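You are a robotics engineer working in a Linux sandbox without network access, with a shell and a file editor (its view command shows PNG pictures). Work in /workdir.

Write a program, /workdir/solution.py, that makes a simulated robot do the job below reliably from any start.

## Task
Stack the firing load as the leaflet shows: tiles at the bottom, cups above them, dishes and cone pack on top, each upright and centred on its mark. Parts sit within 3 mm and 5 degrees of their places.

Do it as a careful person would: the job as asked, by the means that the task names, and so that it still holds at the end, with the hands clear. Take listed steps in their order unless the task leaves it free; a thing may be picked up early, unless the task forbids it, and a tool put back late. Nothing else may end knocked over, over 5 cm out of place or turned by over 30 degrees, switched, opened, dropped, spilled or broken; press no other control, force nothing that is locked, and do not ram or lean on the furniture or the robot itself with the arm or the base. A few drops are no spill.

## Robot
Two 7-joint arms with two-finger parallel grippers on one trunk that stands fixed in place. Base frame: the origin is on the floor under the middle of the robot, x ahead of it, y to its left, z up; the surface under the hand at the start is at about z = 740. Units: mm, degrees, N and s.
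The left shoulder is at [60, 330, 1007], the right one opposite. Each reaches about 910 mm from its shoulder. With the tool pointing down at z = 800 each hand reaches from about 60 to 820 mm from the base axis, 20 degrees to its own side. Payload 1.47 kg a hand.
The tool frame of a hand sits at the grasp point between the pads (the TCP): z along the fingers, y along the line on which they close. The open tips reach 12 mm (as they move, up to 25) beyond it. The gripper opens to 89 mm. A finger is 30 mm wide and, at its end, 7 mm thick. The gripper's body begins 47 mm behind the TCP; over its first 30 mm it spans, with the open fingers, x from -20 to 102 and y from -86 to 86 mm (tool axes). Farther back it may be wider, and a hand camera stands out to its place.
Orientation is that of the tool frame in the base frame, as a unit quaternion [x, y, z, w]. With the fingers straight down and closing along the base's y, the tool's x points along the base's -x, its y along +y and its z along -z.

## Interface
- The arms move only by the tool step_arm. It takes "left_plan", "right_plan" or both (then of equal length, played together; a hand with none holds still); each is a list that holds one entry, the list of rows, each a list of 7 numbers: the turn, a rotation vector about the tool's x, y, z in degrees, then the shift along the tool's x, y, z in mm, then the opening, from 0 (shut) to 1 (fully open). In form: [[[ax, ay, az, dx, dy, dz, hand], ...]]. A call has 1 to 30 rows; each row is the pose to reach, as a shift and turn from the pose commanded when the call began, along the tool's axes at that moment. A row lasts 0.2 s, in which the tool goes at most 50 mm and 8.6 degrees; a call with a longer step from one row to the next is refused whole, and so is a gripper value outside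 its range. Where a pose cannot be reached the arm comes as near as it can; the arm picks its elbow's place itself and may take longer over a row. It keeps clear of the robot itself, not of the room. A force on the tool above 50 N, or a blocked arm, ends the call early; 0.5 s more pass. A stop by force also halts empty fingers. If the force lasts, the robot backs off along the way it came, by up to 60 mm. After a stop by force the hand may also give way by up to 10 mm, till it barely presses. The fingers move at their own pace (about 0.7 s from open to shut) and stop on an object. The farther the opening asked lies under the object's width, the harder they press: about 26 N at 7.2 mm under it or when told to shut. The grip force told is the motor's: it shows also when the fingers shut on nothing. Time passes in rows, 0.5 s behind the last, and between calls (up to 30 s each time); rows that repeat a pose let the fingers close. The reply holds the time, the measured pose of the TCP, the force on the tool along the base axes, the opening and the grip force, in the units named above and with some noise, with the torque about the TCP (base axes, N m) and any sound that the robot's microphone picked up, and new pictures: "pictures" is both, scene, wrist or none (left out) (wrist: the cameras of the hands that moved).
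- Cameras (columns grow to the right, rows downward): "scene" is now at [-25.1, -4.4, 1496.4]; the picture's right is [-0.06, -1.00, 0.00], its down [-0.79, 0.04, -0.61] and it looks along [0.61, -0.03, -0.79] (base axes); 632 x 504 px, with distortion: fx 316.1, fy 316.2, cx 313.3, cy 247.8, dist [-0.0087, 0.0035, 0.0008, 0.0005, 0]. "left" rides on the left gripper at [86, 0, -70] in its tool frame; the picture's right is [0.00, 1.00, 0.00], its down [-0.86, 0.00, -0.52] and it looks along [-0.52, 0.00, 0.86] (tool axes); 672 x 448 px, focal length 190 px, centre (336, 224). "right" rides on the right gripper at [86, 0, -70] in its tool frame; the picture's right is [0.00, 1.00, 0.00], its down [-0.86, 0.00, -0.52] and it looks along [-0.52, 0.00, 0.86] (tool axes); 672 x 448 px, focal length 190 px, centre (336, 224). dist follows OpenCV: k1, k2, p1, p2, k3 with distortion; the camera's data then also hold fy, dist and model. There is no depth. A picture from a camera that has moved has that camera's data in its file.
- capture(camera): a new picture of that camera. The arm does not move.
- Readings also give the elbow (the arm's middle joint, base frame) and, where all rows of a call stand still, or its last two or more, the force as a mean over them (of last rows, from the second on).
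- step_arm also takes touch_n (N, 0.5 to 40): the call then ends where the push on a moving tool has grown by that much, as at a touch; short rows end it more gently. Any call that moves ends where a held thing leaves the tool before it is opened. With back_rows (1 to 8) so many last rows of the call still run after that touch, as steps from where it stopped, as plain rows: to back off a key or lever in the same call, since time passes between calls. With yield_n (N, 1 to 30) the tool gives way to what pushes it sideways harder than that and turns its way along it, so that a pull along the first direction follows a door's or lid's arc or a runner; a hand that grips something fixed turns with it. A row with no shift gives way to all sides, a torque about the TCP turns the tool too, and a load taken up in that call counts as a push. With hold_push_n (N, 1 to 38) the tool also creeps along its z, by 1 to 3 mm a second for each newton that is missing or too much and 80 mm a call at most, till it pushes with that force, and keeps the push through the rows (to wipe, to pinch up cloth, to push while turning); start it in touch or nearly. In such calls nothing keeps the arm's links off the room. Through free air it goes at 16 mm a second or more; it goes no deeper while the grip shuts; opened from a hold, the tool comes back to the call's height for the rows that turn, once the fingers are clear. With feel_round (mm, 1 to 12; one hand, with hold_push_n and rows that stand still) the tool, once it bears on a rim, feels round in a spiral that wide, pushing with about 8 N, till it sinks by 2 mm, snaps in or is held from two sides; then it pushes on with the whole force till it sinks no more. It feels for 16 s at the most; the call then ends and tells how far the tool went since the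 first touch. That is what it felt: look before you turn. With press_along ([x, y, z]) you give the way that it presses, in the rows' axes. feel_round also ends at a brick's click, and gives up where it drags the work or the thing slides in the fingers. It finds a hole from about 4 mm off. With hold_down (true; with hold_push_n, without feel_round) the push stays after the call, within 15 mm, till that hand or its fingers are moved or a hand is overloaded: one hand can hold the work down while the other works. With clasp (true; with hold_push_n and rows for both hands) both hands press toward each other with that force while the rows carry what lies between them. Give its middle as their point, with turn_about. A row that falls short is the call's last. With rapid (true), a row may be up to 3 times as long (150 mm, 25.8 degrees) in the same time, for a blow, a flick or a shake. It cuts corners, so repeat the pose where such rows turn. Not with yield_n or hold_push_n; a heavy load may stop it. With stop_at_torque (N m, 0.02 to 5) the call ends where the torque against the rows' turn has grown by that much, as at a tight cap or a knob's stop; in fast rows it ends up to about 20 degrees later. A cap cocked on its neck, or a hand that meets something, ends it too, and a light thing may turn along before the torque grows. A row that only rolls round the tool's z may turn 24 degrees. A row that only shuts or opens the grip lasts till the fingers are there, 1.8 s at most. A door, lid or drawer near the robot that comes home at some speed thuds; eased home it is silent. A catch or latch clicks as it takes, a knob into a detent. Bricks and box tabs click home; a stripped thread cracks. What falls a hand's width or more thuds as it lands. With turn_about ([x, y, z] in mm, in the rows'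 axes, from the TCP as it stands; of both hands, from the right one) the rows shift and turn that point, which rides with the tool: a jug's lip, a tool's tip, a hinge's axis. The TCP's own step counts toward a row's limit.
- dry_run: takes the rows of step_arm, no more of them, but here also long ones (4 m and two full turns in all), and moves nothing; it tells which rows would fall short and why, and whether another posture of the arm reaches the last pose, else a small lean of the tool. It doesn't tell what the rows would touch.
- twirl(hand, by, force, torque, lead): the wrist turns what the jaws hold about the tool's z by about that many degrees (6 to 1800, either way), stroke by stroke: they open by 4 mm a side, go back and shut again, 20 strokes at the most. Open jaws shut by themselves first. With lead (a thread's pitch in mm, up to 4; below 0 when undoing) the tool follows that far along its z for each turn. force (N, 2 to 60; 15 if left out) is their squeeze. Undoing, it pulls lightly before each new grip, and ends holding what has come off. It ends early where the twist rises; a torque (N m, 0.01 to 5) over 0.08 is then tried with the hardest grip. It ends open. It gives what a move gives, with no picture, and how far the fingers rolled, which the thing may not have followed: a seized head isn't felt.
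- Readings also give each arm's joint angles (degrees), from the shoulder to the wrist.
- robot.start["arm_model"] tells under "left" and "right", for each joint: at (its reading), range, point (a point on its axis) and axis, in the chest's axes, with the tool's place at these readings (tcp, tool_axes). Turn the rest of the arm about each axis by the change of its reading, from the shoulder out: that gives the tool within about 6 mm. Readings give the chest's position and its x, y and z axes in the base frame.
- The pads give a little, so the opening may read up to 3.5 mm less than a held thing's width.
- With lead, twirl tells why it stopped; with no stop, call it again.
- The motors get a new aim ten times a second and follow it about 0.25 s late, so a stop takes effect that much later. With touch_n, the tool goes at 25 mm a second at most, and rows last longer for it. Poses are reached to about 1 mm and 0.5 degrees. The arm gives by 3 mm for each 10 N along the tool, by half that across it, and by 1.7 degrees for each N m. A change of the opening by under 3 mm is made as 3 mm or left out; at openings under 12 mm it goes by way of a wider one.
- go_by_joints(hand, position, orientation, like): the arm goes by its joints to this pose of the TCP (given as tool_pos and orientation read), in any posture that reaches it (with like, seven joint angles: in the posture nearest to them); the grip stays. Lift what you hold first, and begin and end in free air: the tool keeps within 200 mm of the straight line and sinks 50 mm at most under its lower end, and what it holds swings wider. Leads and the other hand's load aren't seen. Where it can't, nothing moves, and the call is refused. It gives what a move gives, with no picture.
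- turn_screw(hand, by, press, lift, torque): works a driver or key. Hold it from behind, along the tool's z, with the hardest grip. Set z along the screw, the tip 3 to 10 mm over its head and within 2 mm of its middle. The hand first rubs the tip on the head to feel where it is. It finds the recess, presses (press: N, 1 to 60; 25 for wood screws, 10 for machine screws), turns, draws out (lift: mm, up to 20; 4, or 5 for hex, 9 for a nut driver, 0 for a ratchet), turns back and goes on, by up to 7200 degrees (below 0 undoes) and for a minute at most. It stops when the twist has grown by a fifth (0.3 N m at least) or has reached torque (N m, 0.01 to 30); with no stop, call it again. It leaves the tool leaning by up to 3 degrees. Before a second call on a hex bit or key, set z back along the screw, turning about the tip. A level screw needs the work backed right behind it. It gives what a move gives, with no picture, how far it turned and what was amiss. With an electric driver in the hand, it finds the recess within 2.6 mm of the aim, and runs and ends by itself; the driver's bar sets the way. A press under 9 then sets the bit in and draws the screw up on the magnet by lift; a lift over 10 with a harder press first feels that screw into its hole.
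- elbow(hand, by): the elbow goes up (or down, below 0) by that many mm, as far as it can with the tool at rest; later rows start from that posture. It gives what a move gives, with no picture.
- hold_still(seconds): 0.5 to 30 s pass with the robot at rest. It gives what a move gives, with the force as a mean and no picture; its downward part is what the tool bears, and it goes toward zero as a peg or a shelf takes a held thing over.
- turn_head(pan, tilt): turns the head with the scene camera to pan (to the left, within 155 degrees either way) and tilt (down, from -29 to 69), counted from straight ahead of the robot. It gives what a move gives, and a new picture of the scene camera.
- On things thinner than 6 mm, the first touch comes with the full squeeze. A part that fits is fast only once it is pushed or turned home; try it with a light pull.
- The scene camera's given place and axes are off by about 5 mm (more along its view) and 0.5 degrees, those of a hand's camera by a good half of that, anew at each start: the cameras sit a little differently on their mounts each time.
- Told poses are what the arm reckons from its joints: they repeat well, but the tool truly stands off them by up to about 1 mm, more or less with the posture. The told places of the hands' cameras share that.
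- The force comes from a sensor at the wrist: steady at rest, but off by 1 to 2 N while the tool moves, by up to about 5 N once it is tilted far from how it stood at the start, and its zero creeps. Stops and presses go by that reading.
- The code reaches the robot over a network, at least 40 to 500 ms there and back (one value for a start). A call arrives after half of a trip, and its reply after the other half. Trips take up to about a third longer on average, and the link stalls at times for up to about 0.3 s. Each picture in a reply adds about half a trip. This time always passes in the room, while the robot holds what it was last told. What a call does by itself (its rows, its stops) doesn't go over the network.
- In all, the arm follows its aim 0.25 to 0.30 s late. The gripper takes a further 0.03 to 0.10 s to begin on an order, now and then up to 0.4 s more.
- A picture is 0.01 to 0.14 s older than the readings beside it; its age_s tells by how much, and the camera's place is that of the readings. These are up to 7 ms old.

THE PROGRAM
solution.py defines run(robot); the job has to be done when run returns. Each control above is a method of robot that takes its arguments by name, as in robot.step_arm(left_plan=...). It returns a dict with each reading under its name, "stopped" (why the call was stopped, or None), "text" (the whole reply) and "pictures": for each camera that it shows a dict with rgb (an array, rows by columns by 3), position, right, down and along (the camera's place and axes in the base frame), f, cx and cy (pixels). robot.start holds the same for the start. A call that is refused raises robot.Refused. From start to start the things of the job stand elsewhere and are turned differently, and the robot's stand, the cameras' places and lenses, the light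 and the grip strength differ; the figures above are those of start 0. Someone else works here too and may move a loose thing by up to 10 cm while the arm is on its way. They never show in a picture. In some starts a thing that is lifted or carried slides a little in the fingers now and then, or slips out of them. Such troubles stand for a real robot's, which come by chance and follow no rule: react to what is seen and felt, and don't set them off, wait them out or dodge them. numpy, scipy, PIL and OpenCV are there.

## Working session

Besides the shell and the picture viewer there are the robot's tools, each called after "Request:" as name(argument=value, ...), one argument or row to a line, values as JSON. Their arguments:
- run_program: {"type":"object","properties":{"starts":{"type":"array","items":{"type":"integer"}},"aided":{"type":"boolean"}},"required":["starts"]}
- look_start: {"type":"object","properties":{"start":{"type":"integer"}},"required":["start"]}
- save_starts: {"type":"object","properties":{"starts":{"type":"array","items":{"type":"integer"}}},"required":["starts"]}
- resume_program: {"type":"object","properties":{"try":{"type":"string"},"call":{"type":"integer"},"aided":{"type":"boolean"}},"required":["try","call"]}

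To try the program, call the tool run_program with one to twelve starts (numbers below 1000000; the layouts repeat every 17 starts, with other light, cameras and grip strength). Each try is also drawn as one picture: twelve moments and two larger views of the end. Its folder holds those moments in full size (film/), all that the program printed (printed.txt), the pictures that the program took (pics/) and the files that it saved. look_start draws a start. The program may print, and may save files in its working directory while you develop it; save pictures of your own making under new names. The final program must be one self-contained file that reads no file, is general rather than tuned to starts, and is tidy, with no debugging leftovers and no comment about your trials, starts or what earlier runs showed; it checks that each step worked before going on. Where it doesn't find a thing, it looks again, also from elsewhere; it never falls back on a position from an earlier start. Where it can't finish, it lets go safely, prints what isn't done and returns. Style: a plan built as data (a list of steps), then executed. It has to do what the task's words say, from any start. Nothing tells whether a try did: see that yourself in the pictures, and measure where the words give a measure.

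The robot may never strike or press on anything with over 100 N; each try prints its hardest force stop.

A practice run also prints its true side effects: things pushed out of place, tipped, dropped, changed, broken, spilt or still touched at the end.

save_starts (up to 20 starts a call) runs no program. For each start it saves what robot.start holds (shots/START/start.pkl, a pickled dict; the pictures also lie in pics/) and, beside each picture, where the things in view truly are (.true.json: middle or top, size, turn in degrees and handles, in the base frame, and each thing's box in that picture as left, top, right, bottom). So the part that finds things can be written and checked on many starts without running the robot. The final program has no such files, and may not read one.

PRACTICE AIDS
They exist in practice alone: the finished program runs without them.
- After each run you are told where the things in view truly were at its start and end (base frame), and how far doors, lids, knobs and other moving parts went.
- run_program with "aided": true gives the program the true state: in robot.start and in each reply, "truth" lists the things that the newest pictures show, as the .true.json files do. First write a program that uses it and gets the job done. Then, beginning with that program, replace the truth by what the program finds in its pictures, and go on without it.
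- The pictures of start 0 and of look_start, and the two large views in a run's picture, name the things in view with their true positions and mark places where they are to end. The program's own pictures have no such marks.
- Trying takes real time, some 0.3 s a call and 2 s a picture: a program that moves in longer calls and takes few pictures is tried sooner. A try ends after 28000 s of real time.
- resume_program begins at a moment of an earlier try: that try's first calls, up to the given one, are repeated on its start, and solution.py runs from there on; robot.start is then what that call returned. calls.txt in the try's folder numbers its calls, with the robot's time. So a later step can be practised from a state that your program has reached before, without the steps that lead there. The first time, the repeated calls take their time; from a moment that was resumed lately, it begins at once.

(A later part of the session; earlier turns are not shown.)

View /workdir/dev/a.png

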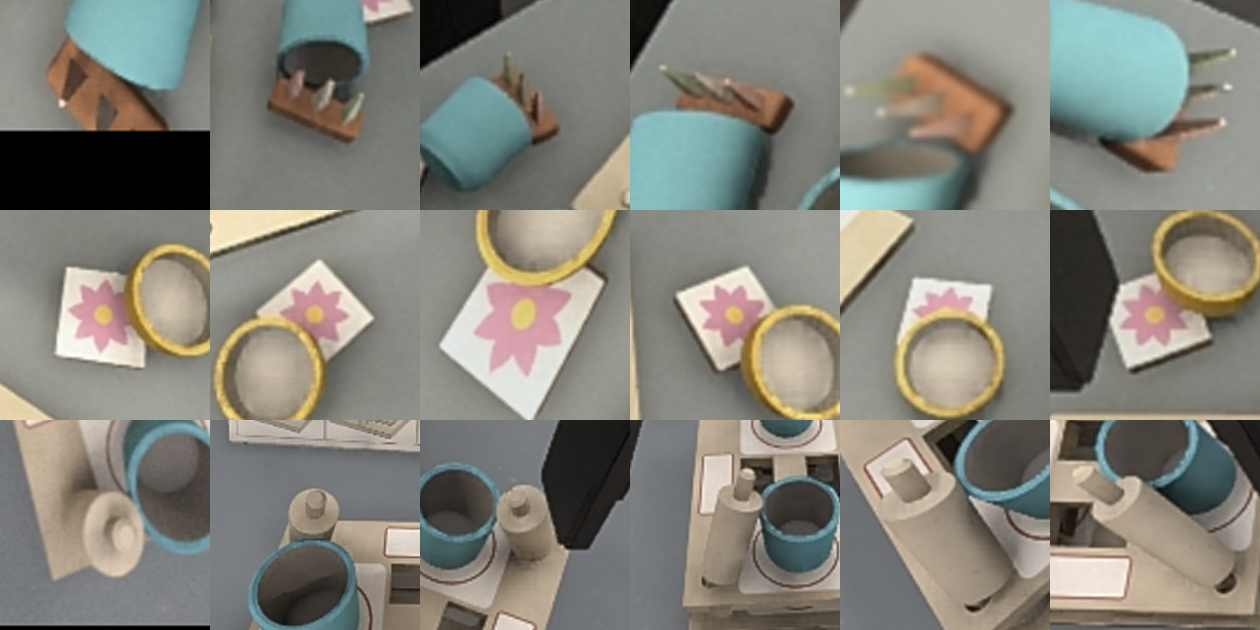

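```bash
cd /workdir; ls; ls dev; wc -l src/*; cat src/10_parts.py src/20_fit.py
```

```text
dev
pics
runs
shots
solution.py
src
start0
a.png
acc.py
b.png
base.py
bias.py
body.py
build.py
bulk01.png
bulk02.png
bulk03.png
bulk04.png
bulk05.png
bulk06.png
bulk07.png
bulk08.png
bulk09.png
bulk10.png
bulk11.png
bulk12.png
bulk13.png
bulk14.png
bulk15.png
bulk16.png
c.png
case00.pkl
case01.pkl
case02.pkl
case04.pkl
case07.pkl
case09.pkl
case14.pkl
case15.pkl
case16.pkl
case17.pkl
cases.py
col.py
col2.py
core.py
cp.py
crop.py
d0.txt
d1.txt
dbg.py
det.py
dev
dry.py
drymove.py
ed.py
ex1.py
ex2.py
ex3.py
ex4.py
ex5.py
ex6.py
ex7.py
g.py
gather.py
holds.py
ik.py
inh2.py
inhand.py
k0.pkl
last_solution.py
lay.py
meas.py
meas2.py
meas3.py
meas4.py
mem.py
mont.py
moves.py
o1.py
o2.py
o3.py
ortho0.py
placed.py
potshape.py
pres.py
raw.py
rel.py
runs
shade.py
show.py
snaps.py
src_v1
src_v2
src_v3
src_v4
stock.py
stray.py
stress.py
surveys.py
table01.pkl
table02.pkl
table03.pkl
table04.pkl
table05.pkl
table06.pkl
table07.pkl
table08.pkl
table09.pkl
table10.pkl
table11.pkl
table12.pkl
table13.pkl
table14.pkl
table15.pkl
table16.pkl
tables.py
tagp.py
util.py
views.py
  487 src/10_parts.py
  269 src/20_fit.py
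  210 src/30_hand.py
  308 src/40_find.py
  209 src/50_plan.py
  495 src/60_job.py
 1978 total
"""Stacks the kiln firing load as the leaflet shows it.

The parts are found with the cameras and measured by fitting their known outlines to the
pictures.  The job is a list of steps (see PLAN); each is carried out by looking, gripping,
carrying, setting down by touch and looking again.  Lengths are in mm, angles in degrees.
"""
from collections import Counter
from dataclasses import dataclass, replace
from functools import cached_property, lru_cache
from itertools import product, takewhile

import cv2
import numpy as np
from scipy.ndimage import gaussian_filter1d, maximum_filter1d
from scipy.spatial.transform import Rotation

# ------------------------------------------------------------------------------------------
# Poses: 4 x 4 matrices
# ------------------------------------------------------------------------------------------

UP = np.array([0.0, 0.0, 1.0])


def pose(position=(0, 0, 0), rotation=None):
    matrix = np.eye(4)
    matrix[:3, 3] = position
    if rotation is not None:
        matrix[:3, :3] = rotation
    return matrix


def turn(vector):
    return Rotation.from_rotvec(vector, degrees=True).as_matrix()


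def turn_between(start, end):
    """The turn from one pose to another, as a rotation vector in the axes of the first."""
    return Rotation.from_matrix(start[:3, :3].T @ end[:3, :3]).as_rotvec(degrees=True)


def upright(x, y, z, yaw=0.0):
    return pose((x, y, z), turn(yaw * UP))


def shifted(frame, by):
    return pose(by) @ frame


def nudged(frame, twist):
    """The pose after a shift and a turn about its own origin, both along the outer axes."""
    return pose(frame[:3, 3] + twist[:3], turn(twist[3:]) @ frame[:3, :3])


def apply(frame, points):
    return np.asarray(points, float) @ frame[:3, :3].T + frame[:3, 3]


def inverse(frame):
    return pose(-frame[:3, :3].T @ frame[:3, 3], frame[:3, :3].T)


def yaw_of(frame):
    return float(np.degrees(np.arctan2(frame[1, 0] - frame[0, 1], frame[0, 0] + frame[1, 1])))


def tilt_of(frame):
    return float(np.degrees(np.arccos(np.clip(frame[2, 2], -1, 1))))


def wrap(angle, period=360.0):
    return (angle + period / 2) % period - period / 2


def unit(vectors):
    return vectors / np.maximum(np.linalg.norm(vectors, axis=-1, keepdims=True), 1e-9)


def gap(a, b):
    """The level distance between two poses."""
    return float(np.linalg.norm(a[:2, 3] - b[:2, 3]))


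# ------------------------------------------------------------------------------------------
# The parts of the kit.  A part's origin is the middle of its underside.
# ------------------------------------------------------------------------------------------

RINGS = ((-59.0, 0.0), (59.0, 0.0))
RECTANGLE = (0.0, 53.0)
PEGS = ((-78.0, 54.0), (78.0, 54.0), (0.0, -54.0))
PEG_HEIGHT = 6.0
SPIGOT_HEIGHT = 16.0
PEG_RADIUS = 4.5

# Mixes of red, green and blue in which an edge stands out.
CHANNELS = {
    "light": (0.3, 0.5, 0.2),
    "green": (0.0, 0.6, 0.4),
    "warm": (1.5, 0.0, -1.5),
    "teal": (-1.0, 0.5, 0.5),
    "yellow": (0.5, 0.5, -1.0),
    "pink": (0.9, -1.5, 0.6),
    "brick": (0.6, -0.5, -0.65),
}

# Colours, as ranges of warmth, greenness and lightness: logarithms, against the bare table's.
COLOURS = {
    "table": ((-0.07, 0.07), (-0.035, 0.035), (-0.8, 0.25)),
    "clay": ((0.12, 0.43), (-0.02, 0.06), (-0.8, 0.7)),
    "white": ((-0.04, 0.18), (-0.05, 0.04), (0.3, 9.0)),
    "teal": ((-9.0, -0.07), (0.0, 9.0), (-9.0, 9.0)),
    "yellow": ((0.34, 9.0), (0.055, 9.0), (-9.0, 9.0)),
    "brick": ((0.36, 0.8), (-0.12, 0.0), (-0.9, 0.2)),
    "terracotta": ((0.37, 0.7), (-0.02, 0.05), (-0.8, 0.7)),
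    "pink": ((0.05, 0.6), (-9.0, -0.06), (-0.6, 9.0)),
    "green": ((-9.0, 0.5), (0.03, 9.0), (-9.0, 9.0)),
}
COLOUR_BLUR = (0.02, 0.008, 0.05)


@dataclass(frozen=True)
class Solid:
    """An upright cylinder (half_y is None) or box in a part's axes."""
    half_x: float
    half_y: float
    low: float
    high: float

    @property
    def narrow(self):
        return self.half_y or self.half_x

    def corners(self, grow=0.0):
        levels = (self.low, self.high + grow)
        if self.half_y is None:
            return np.vstack([ring(self.half_x + grow, z) for z in levels])
        x, y = self.half_x + grow, self.half_y + grow
        return np.vstack([area((-x, x), (-y, y), z) for z in levels])

    def distance(self, points):
        """How far points are from the solid; below zero inside it."""
        if self.half_y is None:
            side = np.hypot(points[..., 0], points[..., 1]) - self.half_x
        else:
            out_x, out_y = np.abs(points[..., 0]) - self.half_x, np.abs(points[..., 1]) - self.half_y
            side = np.hypot(np.maximum(out_x, 0), np.maximum(out_y, 0)) + np.minimum(np.maximum(out_x, out_y), 0)
        end = np.maximum(points[..., 2] - self.high, self.low - points[..., 2])
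        return np.hypot(np.maximum(side, 0), np.maximum(end, 0)) + np.minimum(np.maximum(side, end), 0)

    def hides(self, points, eye, grow=0.0):
        """Which of the points the solid hides from the eye."""
        ray = eye - points
        ray = np.where(np.abs(ray) < 1e-6, 1e-6, ray)
        slabs = [(2, self.low - grow, self.high + grow)]
        enter, leave = np.zeros(len(points)), np.ones(len(points))
        if self.half_y is None:
            a = (ray[:, :2] ** 2).sum(1)
            b = (ray[:, :2] * points[:, :2]).sum(1)
            c = (points[:, :2] ** 2).sum(1) - (self.half_x + grow) ** 2
            root = np.sqrt(np.maximum(b * b - a * c, 0))
            enter, leave = np.maximum(enter, (-b - root) / a), np.minimum(leave, (-b + root) / a)
        else:
            slabs += [(0, -self.half_x - grow, self.half_x + grow), (1, -self.half_y - grow, self.half_y + grow)]
        for axis, low, high in slabs:
            one, two = (low - points[:, axis]) / ray[:, axis], (high - points[:, axis]) / ray[:, axis]
            enter, leave = np.maximum(enter, np.minimum(one, two)), np.minimum(leave, np.maximum(one, two))
        return enter < leave


@dataclass
class Edge:
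    """Points on an outline, with the way along it and the way across it to its outer side.

    Each cue is a channel and how it changes there: 'falls' or 'rises' going outward, 'line'
    for a thin dark stroke, 'any' where the background decides.
    """
    points: np.ndarray
    along: np.ndarray
    outward: np.ndarray
    cues: tuple

    def only(self, keep):
        return Edge(self.points[keep], self.along[keep], self.outward[keep], self.cues)


@dataclass
class Patch:
    """Points in a part's axes that show a colour to the side that they face; with a weight below
    zero, that don't."""
    colour: str
    weight: float
    points: np.ndarray
    faces: tuple = (0.0, 0.0, 1.0)


def wall(colour, radius, levels, count):
    return Patch(colour, 1.0, np.vstack([ring(radius, z, count) for z in levels]), np.tile(spokes(count), (len(levels), 1)))


def sides(colour, weight, half_x, half_y, z):
    outline = rectangle((0, 0), half_x, half_y, z, 8.0)
    return Patch(colour, weight, outline.points, outline.outward)


def area(xs, ys, z):
    return np.stack(np.meshgrid(xs, ys, [z]), -1).reshape(-1, 3).astype(float)


def ring(radius, z, count=20):
    return radius * spokes(count) + z * UP


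def spokes(count):
    angles = (np.arange(count) + 0.5) * 2 * np.pi / count
    return np.column_stack([np.cos(angles), np.sin(angles), np.zeros(count)])


def circle(centre, radius, count, *cues):
    outward = spokes(count)
    return Edge(np.asarray(centre, float) + radius * outward, np.cross(UP, outward), outward, cues)


def polygon(corners, z, spacing, *cues, trim=3.0):
    """The sides of a level polygon whose corners are given anticlockwise."""
    points, along = [], []
    corners = np.column_stack([corners, np.full(len(corners), z)])
    for start, end in zip(corners, np.roll(corners, -1, axis=0)):
        length = np.linalg.norm(end - start)
        for step in np.linspace(trim, length - trim, max(2, int(length / spacing))):
            along.append((end - start) / length)
            points.append(start + step * along[-1])
    return Edge(np.array(points), np.array(along), np.cross(along, UP), cues)


def rectangle(centre, half_x, half_y, z, spacing, *cues):
    corners = np.array([(1, 1), (-1, 1), (-1, -1), (1, -1)]) * (half_x, half_y) + centre
    return polygon(corners, z, spacing, *cues)


def facing(edge, eye):
    return ((eye - edge.points) * edge.outward).sum(1) > 0


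def brim(radius, z, side, eye, count, *cues):
    """Where the top (side 1) or the foot (side -1) of a cylinder shows against the background."""
    edge = circle((0, 0, z), radius, count, *cues)
    return edge.only(facing(edge, eye) != ((eye[2] - z) * side > 0))


def box_outline(halves, rounding, eye, spacing, *cues):
    """The edges of a standing box with rounded edges that show against the background."""
    points, along, outward = [], [], []
    core = np.array(halves) - rounding
    for axis in range(3):
        way, one, two = np.roll(np.eye(3), -axis, axis=0)
        for faces in ((one, two), (one, -two), (-one, two), (-one, -two)):
            centre = halves[2] * UP + sum(faces) * core
            if np.prod(np.array(faces) @ (eye - centre)) < 0:
                out = unit(np.cross(way, eye - centre))
                out *= np.sign(out @ sum(faces))
                steps = np.linspace(-core[axis], core[axis], int(2 * core[axis] / spacing) + 1)
                points += [centre + rounding * out + step * way for step in steps]
                along += [way] * len(steps)
                outward += [out] * len(steps)
    return Edge(np.array(points), np.array(along), np.array(outward), cues)


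def flanks(radius, low, high, eye, count, *cues):
    """The two lines along which the side of a cylinder turns out of sight."""
    distance = np.hypot(eye[0], eye[1])
    angles = np.arctan2(eye[1], eye[0]) + np.array([-1, 1]) * np.arccos(min(radius / max(distance, 1e-6), 1))
    outward = np.repeat(np.column_stack([np.cos(angles), np.sin(angles), (0, 0)]), count, axis=0)
    points = radius * outward + np.outer(np.tile(np.linspace(low, high, count), 2), UP)
    edge = Edge(points, np.tile(UP, (2 * count, 1)), outward, cues)
    return edge.only(np.full(2 * count, distance > 1.3 * radius))


class Kind:
    """A sort of part: its solids, colours and outlines, and how it is gripped."""
    name = ""
    solids = ()
    patches = ()          # level patches by which it is known where it stands upright
    skin = ()             # patches all over it, by which it is known however it lies
    signals = ()          # colours that give it away
    symmetry = 360.0      # the turn after which it looks the same; 0 for a round part
    grip_turns = ()       # yaws of the hand against the part's; any for a round part
    tip_height = 2.0      # of the fingertips over its underside when gripped
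    room = 9.0            # between each open finger and the part
    max_lean = 30.0
    engages = 0.0         # how far what it is put on sticks into it

    @property
    def height(self):
        return self.solids[-1].high

    @property
    def middle(self):
        return self.solids[0].high / 2 * UP

    @property
    def overlap(self):
        """How far it can slide down before it leaves the fingers."""
        return self.solids[0].high - self.tip_height

    @property
    def lead(self):
        """From how high it is lowered slowly."""
        return max(self.height - self.tip_height - 3.0, 18.0)

    def corners(self):
        return np.vstack([solid.corners() for solid in self.solids])

    def width(self, yaw):
        """Across the part, for a hand at that yaw against it."""
        return 2 * (self.solids[0].half_x if abs(wrap(yaw, 180.0)) > 45 else self.solids[0].narrow)

    def rest(self, turned):
        """Its pose when it rests on a level plane, turned by that vector, with its body over the origin."""
        frame = pose(rotation=turn(turned))
        x, y, _ = apply(frame, self.middle)
        return shifted(frame, (-x, -y, -apply(frame, self.corners())[:, 2].min()))

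    def edges(self, eye):
        raise NotImplementedError


class Shelf(Kind):
    grip_turns, tip_height, room, max_lean, engages = (0.0, 180.0), 2.0, 7.0, 20.0, SPIGOT_HEIGHT
    signals = ("white",)

    def __init__(self, name, half_x, half_y, thickness, slotted):
        self.name = name
        self.solids = (Solid(half_x, half_y, 0.0, thickness),)
        slots = area((-12, -4, 4, 12), (-24.5, 24.5), thickness / 2 if slotted else thickness)
        self.patches = (
            Patch("white", 0.2, area((-78, -59, -40, 40, 59, 78), (-16, 0, 16), thickness)),
            Patch("white", 0.15, area((-20, -10, 0, 10, 20), (49, 57), thickness)),
            Patch("clay", 0.15, area((-22, -14, 14, 22), (-49, -57), thickness)),
            Patch("clay", 0.2, area((-90, -62, -44, 44, 62, 90), (-64, -44, 44, 64), thickness)),
            Patch("table" if slotted else "clay", 0.15, slots),
            Patch("clay" if slotted else "table", -0.3, slots),
            Patch("table", 0.15, rectangle((0, 0), half_x + 9, half_y + 9, thickness, 15.0).points))
        self.skin = (
            Patch("white", 1.0, area((-87, -72, -46, -28, 28, 46, 72, 87), (-34, -12, 12, 34), thickness)),
            Patch("white", 2.0, area((-23, 0, 23), (46, 60), thickness)),
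            Patch("clay", 1.0, area((-92, -60, -33, 33, 60, 92), (-67, -41, 41, 67), thickness)),
            Patch("clay", 2.0, area((-20, 20), (-60, -46, -8, 8), thickness)),
            Patch("clay", -1.0, area((-70, -45, 45, 70), (0,), thickness)))
        self.marks = [circle((*centre, thickness), 27.3, 48, ("green", "line")) for centre in RINGS]
        self.marks.append(rectangle(RECTANGLE, 27.9, 11.4, thickness, 4.0, ("green", "line")))
< truncated lines 477-581 >
....0, 10.0, slotted=True)
SHORT_PROP = Prop("short prop", 26.0)
TALL_PROP = Prop("tall prop", 56.0)
CUP = Pot("cup", 23.0, 44.0, "teal", 9.0)
DISH = Pot("dish", 27.0, 20.0, "yellow", 3.0)
TILE = Tile()
CONES = ConePack()
KIT = {BASE: 1, SHELF: 2, SHORT_PROP: 3, TALL_PROP: 3, TILE: 2, CUP: 2, DISH: 2, CONES: 1}


@dataclass(eq=False)
class Thing:
    """A part and where it is believed to be."""
    kind: Kind
    pose: np.ndarray

    @property
    def fallen(self):
        return tilt_of(self.pose) > 1.0

    @property
    def middle(self):
        return apply(self.pose, self.kind.middle)

    @property
    def top(self):
        return float(apply(self.pose, self.kind.corners())[:, 2].max())

    def bears(self, other):
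        """Whether the other thing is over this one."""
        x, y, z = apply(inverse(self.pose), other.middle)
        return z > self.kind.height and self.kind.solids[0].distance(np.array([x, y, 0.0])) < 8.0


# ------------------------------------------------------------------------------------------
# Pictures, and fitting a part's outlines to them
# ------------------------------------------------------------------------------------------

SLIDE = np.eye(6)[[0, 1]]
SLIDE_AND_TURN = np.eye(6)[[0, 1, 5]]
LEVEL = np.eye(6)[[0, 1, 5, 2]]
FREE = np.eye(6)
PROFILE_STEP = 0.5


class Picture:
    """A picture with its camera.  `mount` is shared by all pictures of one camera: the shift
    and turn, in the camera's axes, by which it truly stands off its told pose."""

    def __init__(self, data, mount, hand=None, blockers=()):
        self.rgb = np.asarray(data["rgb"], np.uint8)[..., :3]
        self.focal = np.array([data["f"], data.get("fy", data["f"])], float)
        self.centre = np.array([data["cx"], data["cy"]], float)
        self.lens = np.array([[self.focal[0], 0, self.centre[0]], [0, self.focal[1], self.centre[1]], [0, 0, 1]])
        if data.get("dist") is not None:
            self.rgb = cv2.undistort(self.rgb, self.lens, np.asarray(data["dist"], float))
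        left, _, right = np.linalg.svd(np.column_stack([data["right"], data["down"], data["along"]]))
        self.told = pose(data["position"], left @ right)
        self.mount, self.hand, self.blockers = mount, hand, blockers
        self.height, self.width = self.rgb.shape[:2]

    @property
    def camera(self):
        return self.told @ pose(self.mount[:3], turn(self.mount[3:]))

    @property
    def eye(self):
        return self.camera[:3, 3]

    def project(self, points):
        local = apply(inverse(self.camera), points)
        return local[..., :2] / np.maximum(local[..., 2:], 1e-3) * self.focal + self.centre

    def ground(self, pixels, z):
        """Where the rays through the pixels meet a level plane."""
        flat = (np.asarray(pixels, float) - self.centre) / self.focal
        rays = np.concatenate([flat, np.ones(flat.shape[:-1] + (1,))], -1) @ self.camera[:3, :3].T
        return self.eye + rays * (z - self.eye[2]) / np.minimum(rays[..., 2:], -1e-3)

    def blank(self, image, corners):
        """Sets to zero the pixels on which a convex body with these corners shows."""
        if apply(inverse(self.camera), corners)[:, 2].min() > 5.0:
            cv2.fillConvexPoly(image, cv2.convexHull(np.round(self.project(corners)).astype(np.int32)), 0)

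    @cached_property
    def bricks(self):
        """The brick channel, without the shelf's thin red lines."""
        image = self.rgb.astype(np.float32) @ np.array(CHANNELS["brick"], np.float32)
        return cv2.morphologyEx(blur(image, 0.5), cv2.MORPH_OPEN, np.ones((5, 5)))

    def read(self, channel, pixels):
        return sample(self.bricks, pixels) if channel == "brick" else sample(self.rgb, pixels) @ CHANNELS[channel]

    def sees(self, points, others=(), margin=3.0):
        """Which points are in the picture and hidden neither by the hand nor by other things."""
        pixels = self.project(points)
        seen = (pixels > margin).all(1) & (pixels < (self.width - margin, self.height - margin)).all(1)
        screens = list(self.blockers) + [(t.pose, solid) for t in others for solid in t.kind.solids]
        eye = self.eye
        for frame, solid in screens:
            back = inverse(frame)
            seen &= ~solid.hides(apply(back, points), apply(back, eye), -0.3)
        return seen


def sample(image, pixels, border=cv2.BORDER_REPLICATE):
    pixels = np.asarray(pixels, np.float32)
    return cv2.remap(image, pixels[..., 0], pixels[..., 1], cv2.INTER_LINEAR, borderMode=border)


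class Trace:
    """The visible outline points of a part in one picture, and how much the picture looks like
    the edge in question at each offset across the outline."""

    def __init__(self, picture, kind, frame, others, span):
        self.picture = picture
        eye = apply(inverse(frame), picture.eye)
        edges = [e for e in kind.edges(eye) if len(e.points)]
        local = np.vstack([e.points for e in edges])
        group = np.concatenate([np.full(len(e.points), i) for i, e in enumerate(edges)])
        points = apply(frame, local)
        along = np.vstack([e.along for e in edges]) @ frame[:3, :3].T
        outward = np.vstack([e.outward for e in edges]) @ frame[:3, :3].T
        seen = picture.sees(points + 0.8 * outward * (1, 1, 0) + 0.5 * UP, others)
        for solid in kind.solids if len(kind.solids) > 1 else ():
            seen &= ~solid.hides(local, eye, -1.5)
        self.total = len(local)
        self.local, points, group = local[seen], points[seen], group[seen]
        self.pixels = picture.project(points)
        tangent = unit(picture.project(points + 0.1 * along[seen]) - self.pixels)
        self.normal = tangent[:, ::-1] * (1, -1)
        away = ((picture.project(points + 0.1 * outward[seen]) - self.pixels) * self.normal).sum(1)
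        self.normal *= np.where(away < 0, -1.0, 1.0)[:, None]
        half = int(np.ceil(span / PROFILE_STEP)) + 6
        offsets = np.arange(-half, half + 1) * PROFILE_STEP
        response = np.zeros((len(points), len(offsets)))
        for index, edge in enumerate(edges):
            rows = group == index
            if rows.any():
                line = self.pixels[rows, None] + offsets[:, None] * self.normal[rows, None]
                lines = [line + side * tangent[rows, None] for side in (-1, 0, 1)]
                response[rows] = np.max([self.respond(sum(picture.read(channel, l) for l in lines) / 3, style)
                                         for channel, style in edge.cues], axis=0)
        self.offsets, self.response = offsets[5:-5], response[:, 5:-5]

    @staticmethod
    def respond(profile, style):
        if style == "line":
            return 6.0 * gaussian_filter1d(profile, 2.0, order=2)
        slope = 2.0 * gaussian_filter1d(profile, 1.6, order=1)
        return {"rises": slope, "falls": -slope, "any": np.abs(slope)}[style]

    def across(self, frame):
        """How far the outline points lie across the traced outline when the part has that pose."""
        return ((self.picture.project(apply(frame, self.local)) - self.pixels) * self.normal).sum(1)

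    def slopes(self, frame, twists):
        return np.column_stack([(self.across(nudged(frame, 0.01 * t)) - self.across(frame)) / 0.01 for t in twists])

    def peaks(self, within):
        """Offset and weight of the best edge near each point."""
        response = self.response
        summit = np.zeros_like(response, bool)
        summit[:, 1:-1] = (response[:, 1:-1] >= response[:, :-2]) & (response[:, 1:-1] > response[:, 2:])
        merit = np.where(summit, np.sqrt(np.maximum(response, 0)), 0) * np.exp(-0.5 * (self.offsets / within) ** 2)
        best = np.clip(merit.argmax(1), 1, len(self.offsets) - 2)
        rows = np.arange(len(best))
        before, top, after = (response[rows, best + i] for i in (-1, 0, 1))
        fine = np.clip(0.5 * (before - after) / np.minimum(before - 2 * top + after, -1e-6), -1, 1)
        return self.offsets[best] + PROFILE_STEP * fine, np.where(summit[rows, best], edge_weight(top), 0.0)


def edge_weight(response):
    strength = np.maximum(response, 0) ** 2
    return strength / (strength + 3.0 ** 2)


@dataclass
class Fit:
    pose: np.ndarray
    match: float      # the share of the visible outline that lies on an edge in the pictures
    seen: float       # how many whole outlines' worth was visible

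    def good(self, match=0.5, seen=0.3):
        return self.match >= match and self.seen >= seen


def search(kind, frame, pictures, twists, spans, others=()):
    """The pose, on a grid along the twists, at which the outlines meet the most edges."""
    axes = [np.linspace(-span, span, 2 * min(int(np.ceil(span / 0.7)), 14 if len(spans) < 3 else 9) + 1)
            for span in spans]
    grid = np.stack(np.meshgrid(*axes, indexing="ij"), -1).reshape(-1, len(axes))
    score = -0.5 * ((grid / spans) ** 2).sum(1)
    for picture in pictures:
        scale = picture.focal[0] / np.linalg.norm(picture.eye - frame[:3, 3])
        trace = Trace(picture, kind, frame, others, 2.5 * scale * max(spans) + 2)
        if len(trace.local):
            merit = maximum_filter1d(np.log1p(np.maximum(trace.response, 0) ** 2 / 9.0), 2, axis=1)
            moves = (trace.slopes(frame, twists) @ grid.T - trace.offsets[0]) / PROFILE_STEP
            columns = np.clip(np.ceil(moves), 0, len(trace.offsets) - 1).astype(int)
            score += np.take_along_axis(merit, columns, 1).sum(0)
    return nudged(frame, grid[score.argmax()] @ twists)


def fit(kind, frame, pictures, twists=None, spans=None, others=(), stiffness=0.02):
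    """Moves a part along the given twists till its outlines lie on the pictures' edges.
    With spans, it first searches that far along each of the leading twists."""
    if twists is None:
        twists = SLIDE_AND_TURN if kind.symmetry else SLIDE
    if spans is not None:
        spans = np.array(spans[:len(twists)], float)
        frame = search(kind, frame, pictures, twists[:len(spans)], spans, others)
    moved = np.zeros(len(twists))
    for within in (2.0, 1.5, 1.0, 1.0):
        traces = [Trace(picture, kind, frame, others, 3.0) for picture in pictures]
        seen = sum(len(t.local) / t.total for t in traces)
        traces = [t for t in traces if len(t.local)]
        if not traces:
            return Fit(frame, 0.0, 0.0)
        offsets, weights = (np.concatenate(part) for part in zip(*(t.peaks(within) for t in traces)))
        slopes = np.vstack([t.slopes(frame, twists) for t in traces])
        step = robust_step(slopes, offsets, weights, within / 2, np.ones(len(twists)) * stiffness, moved)
        frame, moved = nudged(frame, step @ twists), moved + step
    match = np.mean((np.abs(offsets - slopes @ step) < 0.9) * np.minimum(2 * weights, 1))
    return Fit(frame, float(match), seen)


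def fit_freely(kind, frame, pictures, others):
    """Fits a part that may lie anyhow, from a pose a few mm and degrees off."""
    for spans in ((5.0, 9.0), (3.0, 5.0)):
        arm = frame[:3, :3] @ kind.middle
        axes = frame[:3, :3].T if kind.symmetry else frame[:3, :2].T
        turns = np.array([(*np.cross(arm, np.radians(axis)), *axis) for axis in axes])
        frame = search(kind, frame, pictures, FREE[:3], np.full(3, spans[0]), others)
        frame = search(kind, frame, pictures, turns, np.full(len(turns), spans[1] / (2 if kind is SHELF else 1)), others)
        found = fit(kind, frame, pictures, np.vstack([FREE[:3], turns]), None, others)
        frame = found.pose
    return found


def robust_step(slopes, offsets, weights, scale, stiffness, moved):
    """Least squares that discounts outliers, with a spring on each unknown."""
    step = np.zeros(slopes.shape[1])
    for _ in range(5):
        trust = weights / (1 + ((offsets - slopes @ step) / scale) ** 2)
        step = np.linalg.solve(slopes.T @ (trust[:, None] * slopes) + np.diag(stiffness),
                               slopes.T @ (trust * offsets) - stiffness * moved)
    return step


def calibrate(pictures, shelves, table_z):
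    """Finds how the cameras truly sit on the hands, and the table's height, from the shelves as
    seen in many poses.  Moves the mounts and the shelves, and returns the height."""
    mounts = list({id(p.mount): p.mount for p in pictures}.values())
    first_shelf, first_picture = 1 + 6 * len(mounts), 1 + 6 * len(mounts) + 3 * len(shelves)
    spread = [0.7] + [4.0, 4.0, 4.0, 0.5, 0.5, 0.5] * len(mounts) + [20.0] * 3 * len(shelves) + [0.3] * 3 * len(pictures)
    stiffness = 0.6 / np.square(spread)
    moved = np.zeros(len(spread))
    for span, within in ((10.0, None), (6.0, None), (4.0, 2.0), (3.0, 1.5), (3.0, 1.0), (3.0, 1.0)):
        rows, offsets, weights = [], [], []
        for p, picture in enumerate(pictures):
            m = next(i for i, mount in enumerate(mounts) if mount is picture.mount)
            for s, shelf in enumerate(shelves):
                others = [other for other in shelves if other is not shelf]
                frame = shelf.pose
                if within is None:
                    alone = fit(shelf.kind, frame, [picture], LEVEL, (span, span, 2.0), others)
                    if not alone.good(0.6, 0.4):
                        continue
                    frame = alone.pose
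                trace = Trace(picture, shelf.kind, frame, others, 4.0)
                if len(trace.local) < 0.3 * trace.total:
                    continue
                offset, weight = trace.peaks(within or 1.0)
                if np.mean((np.abs(offset) < 2.0) * weight) < 0.35:
                    continue
                here = trace.across(shelf.pose)
                slopes = trace.slopes(shelf.pose, FREE)
                row = np.zeros((len(offset), len(spread)))
                row[:, 0] = slopes[:, 2]
                for i in range(6):
                    picture.mount[i] += 0.01
                    row[:, 1 + 6 * m + i] = (trace.across(shelf.pose) - here) / 0.01
                    picture.mount[i] -= 0.01
                row[:, first_shelf + 3 * s:first_shelf + 3 * s + 3] = slopes[:, [0, 1, 5]]
                row[:, first_picture + 3 * p:first_picture + 3 * p + 3] = slopes[:, :3]
                rows.append(row)
                offsets.append(offset - here)
                weights.append(weight)
        if not rows:
            break
        step = robust_step(np.vstack(rows), np.concatenate(offsets), np.concatenate(weights),
                           (within or 6.0) / 2, stiffness, moved)
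        moved[:first_picture] += step[:first_picture]
        table_z += step[0]
        for m, mount in enumerate(mounts):
            mount += step[1 + 6 * m:7 + 6 * m]
        for s, shelf in enumerate(shelves):
            shelf.pose = nudged(shelf.pose, [*step[first_shelf + 3 * s:first_shelf + 3 * s + 3], step[0]] @ LEVEL)
    note("calibrated", table_z, *mounts, len(rows), step[first_picture:].std())  # DBG
    return table_z
```

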